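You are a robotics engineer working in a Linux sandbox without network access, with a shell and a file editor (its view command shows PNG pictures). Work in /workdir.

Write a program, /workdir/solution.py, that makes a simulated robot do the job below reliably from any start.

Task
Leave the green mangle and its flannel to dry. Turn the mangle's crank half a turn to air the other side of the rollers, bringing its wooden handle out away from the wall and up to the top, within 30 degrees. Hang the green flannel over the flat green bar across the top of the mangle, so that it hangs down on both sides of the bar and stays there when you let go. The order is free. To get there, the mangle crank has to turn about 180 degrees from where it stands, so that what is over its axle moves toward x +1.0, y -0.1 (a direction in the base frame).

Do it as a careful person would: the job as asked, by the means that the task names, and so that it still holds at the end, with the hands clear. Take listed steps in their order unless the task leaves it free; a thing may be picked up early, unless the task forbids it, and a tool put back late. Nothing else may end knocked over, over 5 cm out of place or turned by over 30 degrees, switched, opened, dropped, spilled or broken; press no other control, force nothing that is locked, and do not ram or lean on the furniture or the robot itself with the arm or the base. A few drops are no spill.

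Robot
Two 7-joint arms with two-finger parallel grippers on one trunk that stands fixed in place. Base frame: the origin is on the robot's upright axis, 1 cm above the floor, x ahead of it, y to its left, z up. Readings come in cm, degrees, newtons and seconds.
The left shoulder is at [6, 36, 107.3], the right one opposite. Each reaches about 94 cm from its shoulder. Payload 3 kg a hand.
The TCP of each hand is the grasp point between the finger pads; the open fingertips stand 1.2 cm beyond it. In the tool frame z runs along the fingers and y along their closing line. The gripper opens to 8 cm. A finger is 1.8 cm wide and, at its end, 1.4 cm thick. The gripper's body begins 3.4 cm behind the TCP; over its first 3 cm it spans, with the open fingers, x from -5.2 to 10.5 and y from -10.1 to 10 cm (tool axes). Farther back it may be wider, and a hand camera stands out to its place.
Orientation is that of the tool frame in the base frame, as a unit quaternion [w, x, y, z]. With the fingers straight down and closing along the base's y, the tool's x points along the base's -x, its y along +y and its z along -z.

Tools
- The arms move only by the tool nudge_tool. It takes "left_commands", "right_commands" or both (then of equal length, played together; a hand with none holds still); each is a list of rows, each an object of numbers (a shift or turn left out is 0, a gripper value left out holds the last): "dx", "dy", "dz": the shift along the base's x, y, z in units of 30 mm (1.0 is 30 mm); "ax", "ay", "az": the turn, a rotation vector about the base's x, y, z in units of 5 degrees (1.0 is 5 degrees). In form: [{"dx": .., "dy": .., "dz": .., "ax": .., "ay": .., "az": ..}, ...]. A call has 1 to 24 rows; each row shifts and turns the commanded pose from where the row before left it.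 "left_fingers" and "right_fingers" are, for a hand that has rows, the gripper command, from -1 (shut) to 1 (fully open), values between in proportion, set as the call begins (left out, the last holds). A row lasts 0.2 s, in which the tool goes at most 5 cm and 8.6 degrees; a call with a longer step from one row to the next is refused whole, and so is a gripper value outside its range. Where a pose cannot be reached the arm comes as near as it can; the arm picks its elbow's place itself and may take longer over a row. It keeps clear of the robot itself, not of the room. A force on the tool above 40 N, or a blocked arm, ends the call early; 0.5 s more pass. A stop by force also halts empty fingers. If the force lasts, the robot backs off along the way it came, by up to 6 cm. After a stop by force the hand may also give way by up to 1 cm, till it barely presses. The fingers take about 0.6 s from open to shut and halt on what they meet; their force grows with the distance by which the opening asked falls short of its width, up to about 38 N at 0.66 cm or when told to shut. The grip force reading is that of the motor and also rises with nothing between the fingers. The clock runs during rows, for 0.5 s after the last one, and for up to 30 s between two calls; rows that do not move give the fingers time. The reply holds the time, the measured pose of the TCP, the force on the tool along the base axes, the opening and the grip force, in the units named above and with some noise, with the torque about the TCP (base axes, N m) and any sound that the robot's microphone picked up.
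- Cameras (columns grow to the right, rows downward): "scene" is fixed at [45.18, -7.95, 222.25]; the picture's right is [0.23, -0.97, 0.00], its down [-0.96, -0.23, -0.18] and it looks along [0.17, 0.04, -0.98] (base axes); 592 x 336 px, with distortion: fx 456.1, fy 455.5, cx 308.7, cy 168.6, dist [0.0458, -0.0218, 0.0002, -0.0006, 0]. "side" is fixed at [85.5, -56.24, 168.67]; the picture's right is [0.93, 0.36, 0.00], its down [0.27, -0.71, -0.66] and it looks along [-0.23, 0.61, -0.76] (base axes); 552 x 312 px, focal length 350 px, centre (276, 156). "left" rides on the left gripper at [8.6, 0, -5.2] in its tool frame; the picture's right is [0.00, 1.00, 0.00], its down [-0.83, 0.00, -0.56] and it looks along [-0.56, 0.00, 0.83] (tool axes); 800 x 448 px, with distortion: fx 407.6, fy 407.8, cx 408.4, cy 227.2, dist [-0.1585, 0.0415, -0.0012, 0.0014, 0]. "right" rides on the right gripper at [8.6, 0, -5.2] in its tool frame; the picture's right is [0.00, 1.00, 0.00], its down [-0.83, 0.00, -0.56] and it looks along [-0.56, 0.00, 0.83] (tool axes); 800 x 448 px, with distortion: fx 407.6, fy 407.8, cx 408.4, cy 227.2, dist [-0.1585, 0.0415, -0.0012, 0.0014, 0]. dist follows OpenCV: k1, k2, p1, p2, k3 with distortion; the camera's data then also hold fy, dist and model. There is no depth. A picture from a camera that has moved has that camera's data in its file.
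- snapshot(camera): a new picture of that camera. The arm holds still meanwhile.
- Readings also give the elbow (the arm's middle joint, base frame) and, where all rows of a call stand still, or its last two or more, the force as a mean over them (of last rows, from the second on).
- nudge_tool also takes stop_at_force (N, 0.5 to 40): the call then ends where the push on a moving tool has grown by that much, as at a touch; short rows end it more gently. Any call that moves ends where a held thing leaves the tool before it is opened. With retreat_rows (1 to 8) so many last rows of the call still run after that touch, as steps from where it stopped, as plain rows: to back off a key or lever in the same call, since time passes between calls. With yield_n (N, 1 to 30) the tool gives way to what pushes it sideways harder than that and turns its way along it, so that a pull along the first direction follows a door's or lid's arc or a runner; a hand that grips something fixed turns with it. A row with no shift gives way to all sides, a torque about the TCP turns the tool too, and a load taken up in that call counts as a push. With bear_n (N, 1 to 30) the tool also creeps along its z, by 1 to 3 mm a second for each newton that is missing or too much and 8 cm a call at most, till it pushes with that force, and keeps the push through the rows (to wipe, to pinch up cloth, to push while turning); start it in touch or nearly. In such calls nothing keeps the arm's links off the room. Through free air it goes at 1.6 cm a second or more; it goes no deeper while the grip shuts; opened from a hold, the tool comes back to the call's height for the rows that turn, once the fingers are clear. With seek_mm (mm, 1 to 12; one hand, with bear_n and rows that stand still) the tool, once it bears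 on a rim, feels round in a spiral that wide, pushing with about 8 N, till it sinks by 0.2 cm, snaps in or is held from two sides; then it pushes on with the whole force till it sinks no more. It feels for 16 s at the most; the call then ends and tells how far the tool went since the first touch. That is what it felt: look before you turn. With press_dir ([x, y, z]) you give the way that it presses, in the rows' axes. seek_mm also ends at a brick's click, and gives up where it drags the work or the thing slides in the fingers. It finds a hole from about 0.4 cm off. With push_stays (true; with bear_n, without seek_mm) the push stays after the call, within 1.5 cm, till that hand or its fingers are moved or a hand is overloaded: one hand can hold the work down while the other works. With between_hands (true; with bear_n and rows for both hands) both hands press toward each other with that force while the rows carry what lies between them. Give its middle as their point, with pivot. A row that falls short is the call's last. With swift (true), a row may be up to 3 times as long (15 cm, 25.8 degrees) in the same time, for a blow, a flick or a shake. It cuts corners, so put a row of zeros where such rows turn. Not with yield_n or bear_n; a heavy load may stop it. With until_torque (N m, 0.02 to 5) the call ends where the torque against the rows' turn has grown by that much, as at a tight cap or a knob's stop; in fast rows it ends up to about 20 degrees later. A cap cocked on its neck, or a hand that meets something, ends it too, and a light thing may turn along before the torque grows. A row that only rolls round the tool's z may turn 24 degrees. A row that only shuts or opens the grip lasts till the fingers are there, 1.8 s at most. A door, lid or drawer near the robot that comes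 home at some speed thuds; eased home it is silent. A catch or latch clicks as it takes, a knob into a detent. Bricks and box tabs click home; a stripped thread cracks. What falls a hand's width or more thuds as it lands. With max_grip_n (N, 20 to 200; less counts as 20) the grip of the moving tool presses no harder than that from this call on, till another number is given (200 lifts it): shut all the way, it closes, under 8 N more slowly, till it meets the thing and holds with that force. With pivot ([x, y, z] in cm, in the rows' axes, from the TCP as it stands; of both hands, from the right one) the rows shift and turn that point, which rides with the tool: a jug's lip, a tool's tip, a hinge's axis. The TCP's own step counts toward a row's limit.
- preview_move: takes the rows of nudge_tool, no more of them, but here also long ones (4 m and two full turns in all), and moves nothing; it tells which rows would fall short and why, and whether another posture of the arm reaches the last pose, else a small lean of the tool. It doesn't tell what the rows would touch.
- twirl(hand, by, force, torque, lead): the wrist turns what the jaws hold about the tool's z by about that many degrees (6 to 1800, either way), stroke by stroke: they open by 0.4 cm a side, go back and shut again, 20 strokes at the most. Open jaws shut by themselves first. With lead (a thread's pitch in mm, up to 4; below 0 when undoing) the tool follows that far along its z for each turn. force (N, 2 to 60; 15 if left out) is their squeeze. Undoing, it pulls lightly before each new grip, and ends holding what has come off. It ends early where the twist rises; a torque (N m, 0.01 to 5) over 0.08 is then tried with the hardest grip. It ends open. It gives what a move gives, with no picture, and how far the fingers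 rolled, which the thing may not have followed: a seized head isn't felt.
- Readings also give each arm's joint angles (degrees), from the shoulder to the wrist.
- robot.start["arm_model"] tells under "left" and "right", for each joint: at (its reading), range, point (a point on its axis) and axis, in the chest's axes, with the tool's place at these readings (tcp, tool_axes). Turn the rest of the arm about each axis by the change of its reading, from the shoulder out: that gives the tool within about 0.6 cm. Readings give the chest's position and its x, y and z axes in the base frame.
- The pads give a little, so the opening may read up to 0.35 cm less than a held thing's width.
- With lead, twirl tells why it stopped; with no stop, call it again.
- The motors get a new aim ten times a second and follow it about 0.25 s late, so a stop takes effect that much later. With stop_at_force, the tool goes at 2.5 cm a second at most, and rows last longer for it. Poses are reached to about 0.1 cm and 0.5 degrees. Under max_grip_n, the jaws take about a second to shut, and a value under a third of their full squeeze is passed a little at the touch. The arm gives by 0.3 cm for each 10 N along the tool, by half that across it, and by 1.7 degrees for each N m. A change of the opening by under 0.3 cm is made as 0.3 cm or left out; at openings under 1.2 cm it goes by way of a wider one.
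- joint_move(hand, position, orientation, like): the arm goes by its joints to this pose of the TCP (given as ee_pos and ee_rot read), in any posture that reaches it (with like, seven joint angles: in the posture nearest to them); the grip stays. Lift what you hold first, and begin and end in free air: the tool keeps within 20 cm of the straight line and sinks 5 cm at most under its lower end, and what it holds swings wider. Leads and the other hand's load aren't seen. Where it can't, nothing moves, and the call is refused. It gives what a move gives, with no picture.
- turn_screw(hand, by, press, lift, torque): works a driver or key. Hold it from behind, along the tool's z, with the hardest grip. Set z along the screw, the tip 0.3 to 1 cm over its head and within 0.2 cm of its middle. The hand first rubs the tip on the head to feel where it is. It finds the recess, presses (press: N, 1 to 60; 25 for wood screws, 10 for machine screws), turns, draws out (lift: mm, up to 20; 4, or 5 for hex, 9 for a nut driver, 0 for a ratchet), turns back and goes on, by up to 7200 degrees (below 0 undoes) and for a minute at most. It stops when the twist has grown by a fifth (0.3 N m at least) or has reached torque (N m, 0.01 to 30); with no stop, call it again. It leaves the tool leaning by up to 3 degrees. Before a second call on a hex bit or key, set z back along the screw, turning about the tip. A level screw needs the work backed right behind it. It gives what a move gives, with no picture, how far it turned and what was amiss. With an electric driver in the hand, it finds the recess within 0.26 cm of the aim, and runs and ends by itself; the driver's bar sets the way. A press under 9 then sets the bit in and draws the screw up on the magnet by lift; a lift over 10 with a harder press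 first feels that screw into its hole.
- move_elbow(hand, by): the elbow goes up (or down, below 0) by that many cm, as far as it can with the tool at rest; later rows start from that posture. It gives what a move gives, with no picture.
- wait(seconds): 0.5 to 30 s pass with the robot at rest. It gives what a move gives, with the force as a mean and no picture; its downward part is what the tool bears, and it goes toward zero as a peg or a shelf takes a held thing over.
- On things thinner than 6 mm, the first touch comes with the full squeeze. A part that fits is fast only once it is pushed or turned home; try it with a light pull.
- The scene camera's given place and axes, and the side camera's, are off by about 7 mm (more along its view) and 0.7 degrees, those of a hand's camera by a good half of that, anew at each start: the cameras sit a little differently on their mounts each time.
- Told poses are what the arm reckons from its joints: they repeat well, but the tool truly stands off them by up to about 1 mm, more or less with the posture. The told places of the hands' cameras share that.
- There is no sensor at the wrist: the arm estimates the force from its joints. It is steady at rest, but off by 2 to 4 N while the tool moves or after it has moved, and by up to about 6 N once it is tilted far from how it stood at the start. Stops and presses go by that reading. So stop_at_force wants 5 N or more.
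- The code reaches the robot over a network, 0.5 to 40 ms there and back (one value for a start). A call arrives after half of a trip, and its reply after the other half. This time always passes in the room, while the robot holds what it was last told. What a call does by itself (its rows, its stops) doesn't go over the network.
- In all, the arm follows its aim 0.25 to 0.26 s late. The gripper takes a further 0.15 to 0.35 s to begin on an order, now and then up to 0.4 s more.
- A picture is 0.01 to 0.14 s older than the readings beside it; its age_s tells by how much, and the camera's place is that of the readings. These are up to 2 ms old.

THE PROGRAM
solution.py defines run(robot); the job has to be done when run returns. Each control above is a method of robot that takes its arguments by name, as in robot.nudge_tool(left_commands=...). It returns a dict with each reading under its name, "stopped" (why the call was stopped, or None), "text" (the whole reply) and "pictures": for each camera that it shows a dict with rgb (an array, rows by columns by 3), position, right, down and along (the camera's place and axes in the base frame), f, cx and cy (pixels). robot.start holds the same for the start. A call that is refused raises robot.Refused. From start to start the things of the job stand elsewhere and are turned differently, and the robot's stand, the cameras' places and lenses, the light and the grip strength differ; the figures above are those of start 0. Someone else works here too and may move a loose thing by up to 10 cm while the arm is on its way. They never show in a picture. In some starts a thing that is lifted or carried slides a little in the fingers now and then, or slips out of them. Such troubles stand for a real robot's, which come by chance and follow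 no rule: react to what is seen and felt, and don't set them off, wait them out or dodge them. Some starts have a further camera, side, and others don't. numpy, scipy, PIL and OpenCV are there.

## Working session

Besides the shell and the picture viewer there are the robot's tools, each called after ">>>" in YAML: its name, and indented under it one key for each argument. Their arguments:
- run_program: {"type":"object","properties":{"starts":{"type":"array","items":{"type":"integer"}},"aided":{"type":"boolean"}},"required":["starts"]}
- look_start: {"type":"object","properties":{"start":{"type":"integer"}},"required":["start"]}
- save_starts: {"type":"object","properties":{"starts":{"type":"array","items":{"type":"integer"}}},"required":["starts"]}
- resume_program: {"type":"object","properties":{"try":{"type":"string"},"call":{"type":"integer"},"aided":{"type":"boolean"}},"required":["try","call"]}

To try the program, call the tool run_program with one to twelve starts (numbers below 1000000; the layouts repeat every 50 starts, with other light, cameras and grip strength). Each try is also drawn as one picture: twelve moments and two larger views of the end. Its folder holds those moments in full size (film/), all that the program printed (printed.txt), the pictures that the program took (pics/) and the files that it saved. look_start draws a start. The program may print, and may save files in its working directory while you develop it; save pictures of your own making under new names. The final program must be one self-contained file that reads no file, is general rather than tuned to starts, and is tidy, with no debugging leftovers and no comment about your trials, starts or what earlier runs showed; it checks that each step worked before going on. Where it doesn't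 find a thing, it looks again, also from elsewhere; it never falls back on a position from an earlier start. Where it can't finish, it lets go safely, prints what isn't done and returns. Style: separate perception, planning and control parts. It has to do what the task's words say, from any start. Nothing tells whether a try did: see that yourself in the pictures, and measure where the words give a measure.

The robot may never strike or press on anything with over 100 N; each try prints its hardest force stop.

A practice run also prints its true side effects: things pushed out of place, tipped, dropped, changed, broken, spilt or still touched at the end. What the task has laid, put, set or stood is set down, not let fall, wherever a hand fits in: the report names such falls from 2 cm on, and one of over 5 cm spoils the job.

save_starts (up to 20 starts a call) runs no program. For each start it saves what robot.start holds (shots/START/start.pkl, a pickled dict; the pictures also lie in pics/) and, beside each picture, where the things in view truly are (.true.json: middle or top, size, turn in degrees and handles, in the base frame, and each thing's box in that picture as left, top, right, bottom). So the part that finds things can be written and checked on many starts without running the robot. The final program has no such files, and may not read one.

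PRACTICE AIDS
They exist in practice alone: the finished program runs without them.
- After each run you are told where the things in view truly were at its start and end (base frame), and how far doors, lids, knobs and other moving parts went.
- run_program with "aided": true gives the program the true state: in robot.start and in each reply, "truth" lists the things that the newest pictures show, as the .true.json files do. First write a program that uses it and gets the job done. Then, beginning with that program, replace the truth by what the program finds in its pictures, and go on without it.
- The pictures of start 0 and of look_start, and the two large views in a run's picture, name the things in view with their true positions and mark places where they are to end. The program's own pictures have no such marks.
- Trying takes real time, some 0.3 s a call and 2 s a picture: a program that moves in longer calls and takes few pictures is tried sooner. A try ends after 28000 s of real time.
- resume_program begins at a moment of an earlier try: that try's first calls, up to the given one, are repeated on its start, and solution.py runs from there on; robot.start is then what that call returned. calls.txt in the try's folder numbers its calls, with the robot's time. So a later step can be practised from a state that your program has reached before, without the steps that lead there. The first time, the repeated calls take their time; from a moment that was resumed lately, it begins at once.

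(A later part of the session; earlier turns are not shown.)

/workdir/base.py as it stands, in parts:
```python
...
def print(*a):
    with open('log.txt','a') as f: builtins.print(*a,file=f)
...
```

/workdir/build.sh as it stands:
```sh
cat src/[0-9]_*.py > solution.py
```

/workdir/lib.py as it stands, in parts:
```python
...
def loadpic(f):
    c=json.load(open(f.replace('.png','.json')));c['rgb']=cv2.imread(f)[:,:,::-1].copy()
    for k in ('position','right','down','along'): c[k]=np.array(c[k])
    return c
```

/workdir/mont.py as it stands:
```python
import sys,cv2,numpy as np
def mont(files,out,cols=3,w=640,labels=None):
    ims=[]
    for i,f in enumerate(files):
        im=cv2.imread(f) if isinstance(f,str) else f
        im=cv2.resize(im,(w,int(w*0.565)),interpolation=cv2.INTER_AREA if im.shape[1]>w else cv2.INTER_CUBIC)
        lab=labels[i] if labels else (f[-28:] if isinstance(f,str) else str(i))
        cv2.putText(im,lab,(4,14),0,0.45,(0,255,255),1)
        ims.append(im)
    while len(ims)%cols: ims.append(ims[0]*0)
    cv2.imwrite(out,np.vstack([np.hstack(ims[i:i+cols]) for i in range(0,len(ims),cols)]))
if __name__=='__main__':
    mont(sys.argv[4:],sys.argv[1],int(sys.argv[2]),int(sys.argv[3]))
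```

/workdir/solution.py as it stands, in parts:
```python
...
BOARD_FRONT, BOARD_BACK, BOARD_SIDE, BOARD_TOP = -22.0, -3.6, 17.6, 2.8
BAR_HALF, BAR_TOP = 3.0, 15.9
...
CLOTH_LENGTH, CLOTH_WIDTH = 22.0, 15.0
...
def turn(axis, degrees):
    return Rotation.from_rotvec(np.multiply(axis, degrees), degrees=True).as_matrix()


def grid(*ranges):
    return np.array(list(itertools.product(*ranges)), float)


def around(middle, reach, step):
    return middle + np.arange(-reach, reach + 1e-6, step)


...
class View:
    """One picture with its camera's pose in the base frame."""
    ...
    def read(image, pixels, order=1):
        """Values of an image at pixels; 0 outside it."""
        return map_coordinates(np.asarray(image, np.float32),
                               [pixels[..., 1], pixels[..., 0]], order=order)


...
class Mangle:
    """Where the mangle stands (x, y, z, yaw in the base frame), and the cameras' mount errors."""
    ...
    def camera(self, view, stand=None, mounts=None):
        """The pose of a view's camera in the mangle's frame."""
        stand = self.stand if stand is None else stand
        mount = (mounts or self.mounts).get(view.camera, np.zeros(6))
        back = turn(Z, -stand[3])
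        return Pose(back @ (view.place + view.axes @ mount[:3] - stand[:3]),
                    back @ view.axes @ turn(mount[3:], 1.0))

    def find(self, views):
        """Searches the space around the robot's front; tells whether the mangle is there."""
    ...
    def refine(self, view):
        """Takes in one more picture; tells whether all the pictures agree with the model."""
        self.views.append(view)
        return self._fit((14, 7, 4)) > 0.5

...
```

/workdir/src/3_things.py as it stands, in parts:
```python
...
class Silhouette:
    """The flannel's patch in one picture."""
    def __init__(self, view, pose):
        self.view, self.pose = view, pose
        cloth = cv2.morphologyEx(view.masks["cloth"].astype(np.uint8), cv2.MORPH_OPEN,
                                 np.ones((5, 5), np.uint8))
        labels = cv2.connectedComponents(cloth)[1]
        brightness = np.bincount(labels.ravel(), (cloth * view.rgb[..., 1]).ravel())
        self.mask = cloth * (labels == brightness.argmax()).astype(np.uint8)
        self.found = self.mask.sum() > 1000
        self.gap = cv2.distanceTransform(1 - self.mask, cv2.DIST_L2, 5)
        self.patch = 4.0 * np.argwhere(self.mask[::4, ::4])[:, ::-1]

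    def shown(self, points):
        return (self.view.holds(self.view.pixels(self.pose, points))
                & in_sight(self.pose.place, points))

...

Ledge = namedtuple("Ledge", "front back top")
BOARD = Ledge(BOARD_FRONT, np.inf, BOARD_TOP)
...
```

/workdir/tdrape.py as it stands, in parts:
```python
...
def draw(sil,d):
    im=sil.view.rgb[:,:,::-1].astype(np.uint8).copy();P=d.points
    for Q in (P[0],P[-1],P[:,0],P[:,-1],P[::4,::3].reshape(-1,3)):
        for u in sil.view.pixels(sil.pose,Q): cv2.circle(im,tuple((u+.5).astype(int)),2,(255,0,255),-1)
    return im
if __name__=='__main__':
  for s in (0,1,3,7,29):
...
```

```bash
cd /workdir && python - <<'E'
s=open('src/3_things.py').read()
a=s.index('Ledge = namedtuple')
s=s[:a]+'''Ledge = namedtuple("Ledge", "front back top guesses")
BOARD = Ledge(BOARD_FRONT, np.inf, BOARD_TOP, grid((-18, -12), (-8, 0, 8), (-60, -30, 0, 30, 60, 90)))
BAR = Ledge(-BAR_HALF, BAR_HALF, BAR_TOP, grid((-6, -3, 0, 3), (-6, 0, 6), [0]))


class Drape:
    """The flannel as a rectangle that lies on a ledge and hangs over its edges.

    The shape is its middle (x, y), yaw, length and width as if it lay level, and how steeply it
    comes to hang in front and behind.  Folded or bunched, it comes out smaller than it is.
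    Its points run from the front hem to the back hem.
    """

    SHEET = np.stack(np.meshgrid(np.linspace(-0.5, 0.5, 45), np.linspace(-0.5, 0.5, 31),
                                 indexing="ij"), -1)
    USUAL = np.array([CLOTH_LENGTH, CLOTH_WIDTH, 70.0, 70.0])

    def __init__(self, ledge, shape):
        self.ledge, self.shape, self.misfit = ledge, shape, 1.0
        self.x, self.y, self.yaw, self.length, self.width, front_slope, back_slope = shape
        flat = self.SHEET * shape[3:5] @ turn(Z, self.yaw)[:2, :2].T + (self.x, self.y)
        run = around(ledge.front + 3.0, 30.0, 0.25)
        slope = np.radians(front_slope * self._bend(ledge.front - run)
                           - back_slope * self._bend(run - ledge.back))
        ahead, up = 0.25 * np.cumsum([np.cos(slope), np.sin(slope)], 1)
        level = len(run) // 2
        self.points = np.stack([np.interp(flat[..., 0], run, ahead - ahead[level] + run[level]),
                                flat[..., 1],
                                np.interp(flat[..., 0], run, up - up[level] + ledge.top + 0.7)], -1)

    @staticmethod
    def _bend(past_edge):
        return 1 - np.exp(-(np.maximum(past_edge + 2.5, 0) / 4.0) ** 2)

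    @classmethod
    def fit(cls, ledge, silhouettes):
        """The drape that explains the silhouettes best; misfit is the share that it doesn't."""
        def shown_of(shape):
            points = cls(ledge, shape).points.reshape(-1, 3)
            return [each.shown(points) for each in silhouettes]

        def misses(shape, shown):
            points = cls(ledge, shape).points.reshape(-1, 3)
            return [miss for each, part in zip(silhouettes, shown)
                    for miss in each.misses(points, part) if len(miss)]

        def costs(shape, shown):
            damped = [np.sqrt(np.log1p(miss ** 2) / len(miss)) for miss in misses(shape, shown)]
            return np.concatenate(damped + [(shape[3:] - cls.USUAL) * (0.03, 0.03, 0.002, 0.002)])

        shape = min((np.r_[guess, cls.USUAL] for guess in ledge.guesses),
                    key=lambda guess: np.sum(costs(guess, shown_of(guess)) ** 2))
        for _ in range(3):
            shape = least_squares(costs, shape, x_scale=(1, 1, 5, 1, 1, 10, 10), ftol=1e-2,
                                  max_nfev=8, args=(shown_of(shape),)).x
        drape = cls(ledge, shape)
        drape.misfit = max(np.mean(miss > 0.6) for miss in misses(shape, shown_of(shape)))
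        return drape
'''
open('src/3_things.py','w').write(s)
E
sh build.sh; cat > td2.py <<'E'
from lib import *
import solution as S,glob,sys,time,re
from mont import mont
from tdrape import draw
np.set_printoptions(precision=1,suppress=True,linewidth=200)
V=lambda f:S.View(f.split('_')[-1][:-4],loadpic(f))
def setup(run):
    fs=sorted(glob.glob(f'runs/{run}/pics/*.png'))
    m=S.Mangle();m.find([V(f) for f in fs if '/000_' in f])
    fs=[f for f in fs if '/000_' not in f];m.refine(V(fs[0]));return m,fs
if __name__=='__main__':
  ims=[]
  for run,idx in [('020_start0',(-3,-2)),('020_start1',(-3,-2)),('020_start2',(-3,-2)),('020_start3',(-3,-2)),('020_start5',(-3,-2)),('020_start5',(-3,-2,-1)),('018_start0',(-2,-1)),('018_start102',(-2,-1)),('019_start0',(-2,-1)),('019_start102',(-2,-1)),('010_start0',(-3,-2,-1)),('010_start7',(-3,-2,-1)),('010_start0',(5,6)),('010_start112',(5,6))]:
    m,fs=setup(run);sil=[S.Silhouette(v,m.camera(v)) for v in map(V,[fs[i] for i in idx])]
    print(run,[int(s.mask.sum()) for s in sil]);sil=[s for s in sil if s.found]
    if not sil: continue
    t=time.time();Ds=[S.Drape.fit(l,sil) for l in (S.BOARD,S.BAR)]
    for D in Ds: print('   ',D.shape,round(D.misfit,2),round(time.time()-t,1))
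    D=min(Ds,key=lambda D:D.misfit)
    if len(idx)==2 and not run.startswith('010'): ims+=[draw(s,D) for s in sil]
  mont(ims,'v/m.png',4,480)
E
python td2.py
```

```text
020_start0 [7839, 22417]
    [-18.6   0.8  79.3  15.1  10.8  48.2  70. ] 0.01 1.0
    [-23.3   0.1  -0.9  13.   14.7  41.1  70. ] 0.14 1.0
020_start1 [405, 35]
020_start2 [12132, 34772]
    [-16.7   0.4  -0.1  20.4  14.1  98.9  70. ] 0.0 1.1
    [-24.7  -0.1  -2.4  24.7  14.9  46.3  70. ] 0.34 1.1
020_start3 [8031, 19016]
    [-9.4 -0.2 36.1 16.6  9.9 70.  70. ] 0.1 0.7
    [-20.7  -0.5  -0.2  21.6  13.   60.7  70. ] 0.27 0.7
020_start5 [8300, 34157]
    [ 1.2  3.  -2.7 11.8 19.8 70.  70. ] 0.81 1.1
    [-2.5  0.4 -7.4 19.  14.  91.  45.6] 0.01 1.1
020_start5 [8300, 34157, 3939]
    [ 0.8 11.7  0.3 12.2 37.4 70.  70. ] 1.0 1.6
    [-1.4  0.4 -1.1 13.3 14.3 74.6 49.2] 0.09 1.6
018_start0 [7610, 32608]
    [ 1.8  5.9 10.4 15.2 17.3 70.  70. ] 0.8 1.2
    [-0.5  2.4  0.6 21.5 10.1 77.2 38.8] 0.08 1.2
018_start102 [9303, 31164]
    [ 1.2  5.8  5.7 18.1 20.9 70.  70. ] 0.76 1.1
    [-1.7 -0.1  0.1 18.7  8.9 61.5 35.7] 0.07 1.1
019_start0 [512, 2809]
    [ 8.9  4.9 14.8 10.3 15.1 70.  70. ] 1.0 0.4
    [13.5  5.7 -1.7 21.8  5.  70.  47. ] 0.07 0.4
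019_start102 [5621, 27574]
    [ 8.2  0.5 21.6 20.1 33.5 70.  70. ] 1.0 0.9
    [ 1.1 -1.8 19.8 11.5 11.5 23.2 -8.8] 0.16 0.9
010_start0 [30921, 8085, 5069]
    [ 1.6 14.4  4.6  8.5 33.7 70.  70. ] 1.0 1.6
    [-0.3  1.1  0.7 20.4 14.1 96.2 77.3] 0.01 1.6
010_start7 [33709, 8028, 5038]
    [ 1.4 13.9  1.5  7.5 32.1 70.  70. ] 1.0 1.6
    [-0.3  1.7  3.  21.6 14.4 96.3 85.4] 0.01 1.6
010_start0 [14801, 34327]
    [-15.8  -0.6  -3.1  20.8  14.   68.   70. ] 0.04 1.3
    [-21.5  -2.9   1.   15.5  16.9  45.2  70. ] 0.47 1.3
010_start112 [14495, 36636]
    [-16.1  -0.2  -1.4  21.5  14.2  70.4  70. ] 0.01 1.4
    [-22.2  -2.4   1.6  15.1  17.1  46.5  70. ] 0.48 1.4
```

View /workdir/v/m.png

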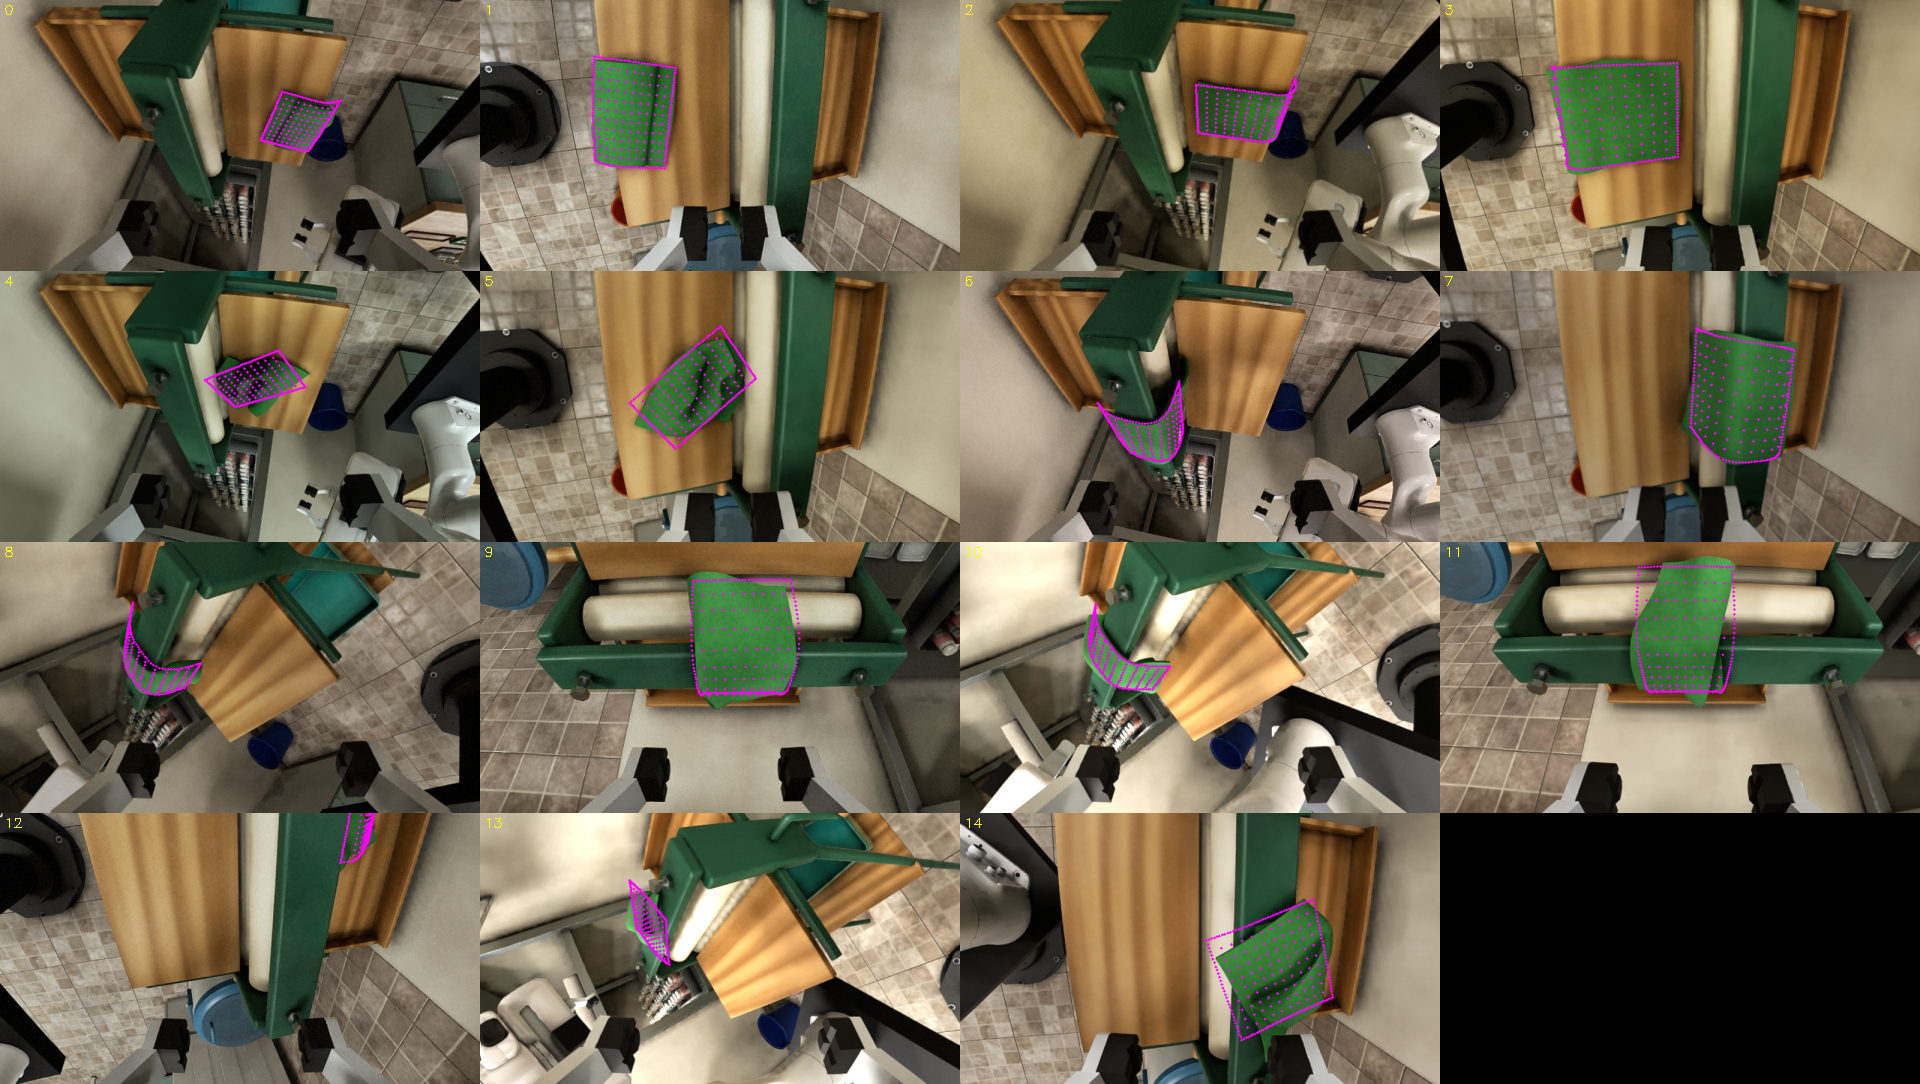

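```bash
cd /workdir && python - <<'E'
s=open('src/3_things.py').read()
s=s.replace('''        self.gap = cv2.distanceTransform(1 - self.mask, cv2.DIST_L2, 5)
''','''        other = (cloth == 0) & (cv2.blur(view.rgb.max(2), (3, 3)) > 25)
        self.gap = cv2.distanceTransform(cv2.medianBlur(other.astype(np.uint8), 5), cv2.DIST_L2, 5)
''')
s=s.replace("flat = self.SHEET * shape[3:5] @","flat = self.SHEET * (shape[3:5] - 0.7) @")
open('src/3_things.py','w').write(s)
E
sh build.sh; python td2.py | grep -v " 1.0 \| 0.[78][0-9]* [01]"; cat > td3.py <<'E'
from td2 import *
for s in (0,7,127,112,101,108,109,110,111,113,114):
    m,fs=setup(f'010_start{s}')
    for f in fs[1:4]: m.refine(V(f))
    sil=[S.Silhouette(v,m.camera(v)) for v in map(V,fs[5:7])]
    D=S.Drape.fit(S.BOARD,sil)
    old=[l for l in open(f'runs/010_start{s}/log.txt') if 'D board' in l][1]
    o=np.array(eval(old[old.index('[['):old.rindex(']]')+2]))
    sil=[S.Silhouette(v,m.camera(v)) for v in map(V,fs[-3:])]
    B=S.Drape.fit(S.BAR,sil)
    print(s,D.shape[:6],round(D.misfit,2),D.points[0].mean(0),'old',o[:2].mean(0),'|',B.shape,round(B.misfit,2),B.points[[0,-1],:,2].mean(1))
E
python td3.py
```

```text
020_start0 [7839, 22417]
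    [-18.6   0.8  79.2  15.7  11.4  48.1  70. ] 0.0 0.9
020_start1 [405, 35]
020_start2 [12132, 34772]
    [-16.6   0.4   0.1  20.8  14.8  99.4  70. ] 0.0 1.1
    [-9.5 -4.8 -0.3 26.4 24.3 23.9 68.3] 0.62 1.1
020_start3 [8031, 19016]
    [-9.2 -0.2 -0.1 14.9 12.4 70.  70. ] 0.1 0.8
    [-16.3  -1.4  -0.4  18.6  15.4  57.   70. ] 0.3 0.8
020_start5 [8300, 34157]
    [-3.4  0.6 -5.  20.1 14.9 90.3 47.4] 0.0 1.2
020_start5 [8300, 34157, 3939]
    [-0.8  0.6 -1.  18.6 14.7 81.5 50.5] 0.03 1.8
018_start0 [7610, 32608]
    [-1.   2.2  0.2 21.3 11.  76.9 38.3] 0.07 1.3
018_start102 [9303, 31164]
    [-1.8 -0.2 -0.4 19.   9.5 60.6 34.9] 0.07 1.0
019_start0 [512, 2809]
    [  4.1   6.8   0.1  24.4   8.1 105.9  46.5] 0.41 0.3
019_start102 [5621, 27574]
    [ 1.1 -1.9 20.1 12.2 12.1 22.9 -8.5] 0.17 1.1
010_start0 [30921, 8085, 5069]
    [ 0.1  1.   0.6 21.8 14.9 96.1 76.8] 0.01 1.6
010_start7 [33709, 8028, 5038]
    [-0.6 15.1  1.8 21.6 46.3 70.  70. ] 0.91 1.6
    [ 0.1  1.5  1.  22.7 15.1 96.1 82.5] 0.01 1.6
010_start0 [14801, 34327]
    [-15.9  -0.2  -0.4  21.3  14.9  66.6  70. ] 0.04 1.3
    [-12.1  -3.1  -1.1  33.1  19.7  42.1  60.1] 0.59 1.3
010_start112 [14495, 36636]
    [-16.1  -0.1  -1.8  22.2  14.7  69.3  70. ] 0.0 1.2
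    [-20.3  -2.7  -1.2  21.4  20.3  42.3  70. ] 0.56 1.2
0 [-16.   -0.2  -0.7  22.   14.9  71. ] 0.01 [-24.9  -0.1  -0.3] old [-14.9  -7.7   1.6] | [ 0.1  1.1  1.3 22.8 14.8 94.8 81.3] 0.01 [8.9 8.7]
7 [-16.1  -0.2  -0.7  22.   14.9  75.4] 0.01 [-24.7  -0.   -0.5] old [-14.8  -7.7   1.4] | [ 0.   1.5  1.3 22.5 15.  95.9 82.9] 0.01 [8.9 8.9]
127 [-16.1  -0.1   0.4  22.   15.2  74.5] 0.01 [-24.7  -0.1  -0.5] old [-14.8  -7.7   1.6] | [-0.1  1.3  0.9 23.2 15.1 89.6 89.5] 0.01 [8.6 8.5]
112 [-16.   -0.2  -1.6  22.   14.9  71.7] 0.0 [-24.8   0.1  -0.3] old [-15.   -7.8   1.6] | [ 0.2  1.1  1.8 22.2 14.9 92.5 80.5] 0.02 [9.3 9.1]
101 [-16.2   0.   -1.3  21.8  15.   69.4] 0.01 [-25.    0.2  -0.3] old [-14.9  -7.6   1.6] | [ 0.1  1.1  0.7 22.4 15.  93.2 81.8] 0.01 [9. 9.]
108 [-16.1  -0.1  -1.4  22.1  14.8  69.4] 0.0 [-25.    0.2  -0.3] old [-15.   -7.7   1.6] | [-0.1  1.1  2.1 22.4 15.1 91.2 85.7] 0.01 [9. 9.]
109 [-16.1  -0.1  -2.1  22.2  14.7  69.5] 0.0 [-25.    0.3  -0.4] old [-15.   -7.8   1.4] | [-0.2  1.   1.  22.1 15.  94.8 81.1] 0.01 [8.9 9.4]
110 [-16.1  -0.3  -2.7  22.1  14.9  71.4] 0.0 [-24.9   0.3  -0.4] old [-14.9  -7.7   1.5] | [ 0.1  1.2  1.6 22.2 14.9 94.  83. ] 0.02 [9.2 9. ]
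111 [-16.1  -0.   -0.8  22.2  14.8  68.8] 0.01 [-25.    0.1  -0.4] old [-14.9  -7.7   1.6] | [-0.1  1.1  1.  22.8 15.1 94.  80.6] 0.01 [8.6 9.1]
113 [-16.1   0.1  -1.1  21.8  15.1  74.5] 0.01 [-24.7   0.3  -0.5] old [-14.9  -7.5   1.5] | [-0.1  1.2  2.2 22.5 15.3 93.4 84.5] 0.01 [8.8 9. ]
114 [-16.1  -0.1  -1.5  21.7  15.   69.7] 0.0 [-24.9   0.2  -0.2] old [-14.9  -7.6   1.6] | [-0.1  1.1  0.8 23.8 15.2 86.4 87.8] 0.01 [8.3 8.3]
```

```bash
cd /workdir && cat > td4.py <<'E'
from td2 import *
ims=[]
for run,idx in [('020_start5',(-4,-3,-1)),('020_start6',(-4,-3,-1)),('010_start0',(-3,-2,-1)),('010_start114',(-3,-2,-1))]:
    m,fs=setup(run);sil=[S.Silhouette(v,m.camera(v)) for v in map(V,[fs[i] for i in idx])]
    D=S.Drape.fit(S.BAR,sil);print(run,D.shape,round(D.misfit,2))
    for s in sil:
        im=(255*(draw(s,D)/255.)**.6).astype(np.uint8);im[(s.gap==0)&(s.mask==0)]=(255,128,0)
        cv2.drawContours(im,cv2.findContours(s.mask,cv2.RETR_LIST,1)[0],-1,(0,255,255),2);ims.append(im)
        s.gap=cv2.distanceTransform(1-cv2.medianBlur(s.view.masks['cloth'].astype(np.uint8),3),cv2.DIST_L2,5)
    D=S.Drape.fit(S.BAR,sil);print('  all blobs',D.shape,round(D.misfit,2))
mont(ims,'v/m.png',3,600)
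E
python td4.py
```

```text
020_start5 [-3.   0.8  0.  22.  14.7 87.9 64.4] 0.03
  all blobs [-4.2  0.8 -0.3 19.2 14.7 87.3 67.2] 0.05
020_start6 [-3.5  0.9 -1.2 22.9 14.8 85.2 48. ] 0.02
  all blobs [-4.8  0.9 -1.3 20.8 15.  85.5 43.6] 0.01
010_start0 [ 0.1  1.   0.6 21.8 14.9 96.1 76.8] 0.01
  all blobs [-0.2  0.9  0.3 21.2 14.9 95.9 76.5] 0.01
010_start114 [ 0.2  1.3  1.1 23.7 15.1 87.5 85.4] 0.01
  all blobs [-0.8  1.1 -0.3 21.6 15.2 86.6 87.2] 0.01
```

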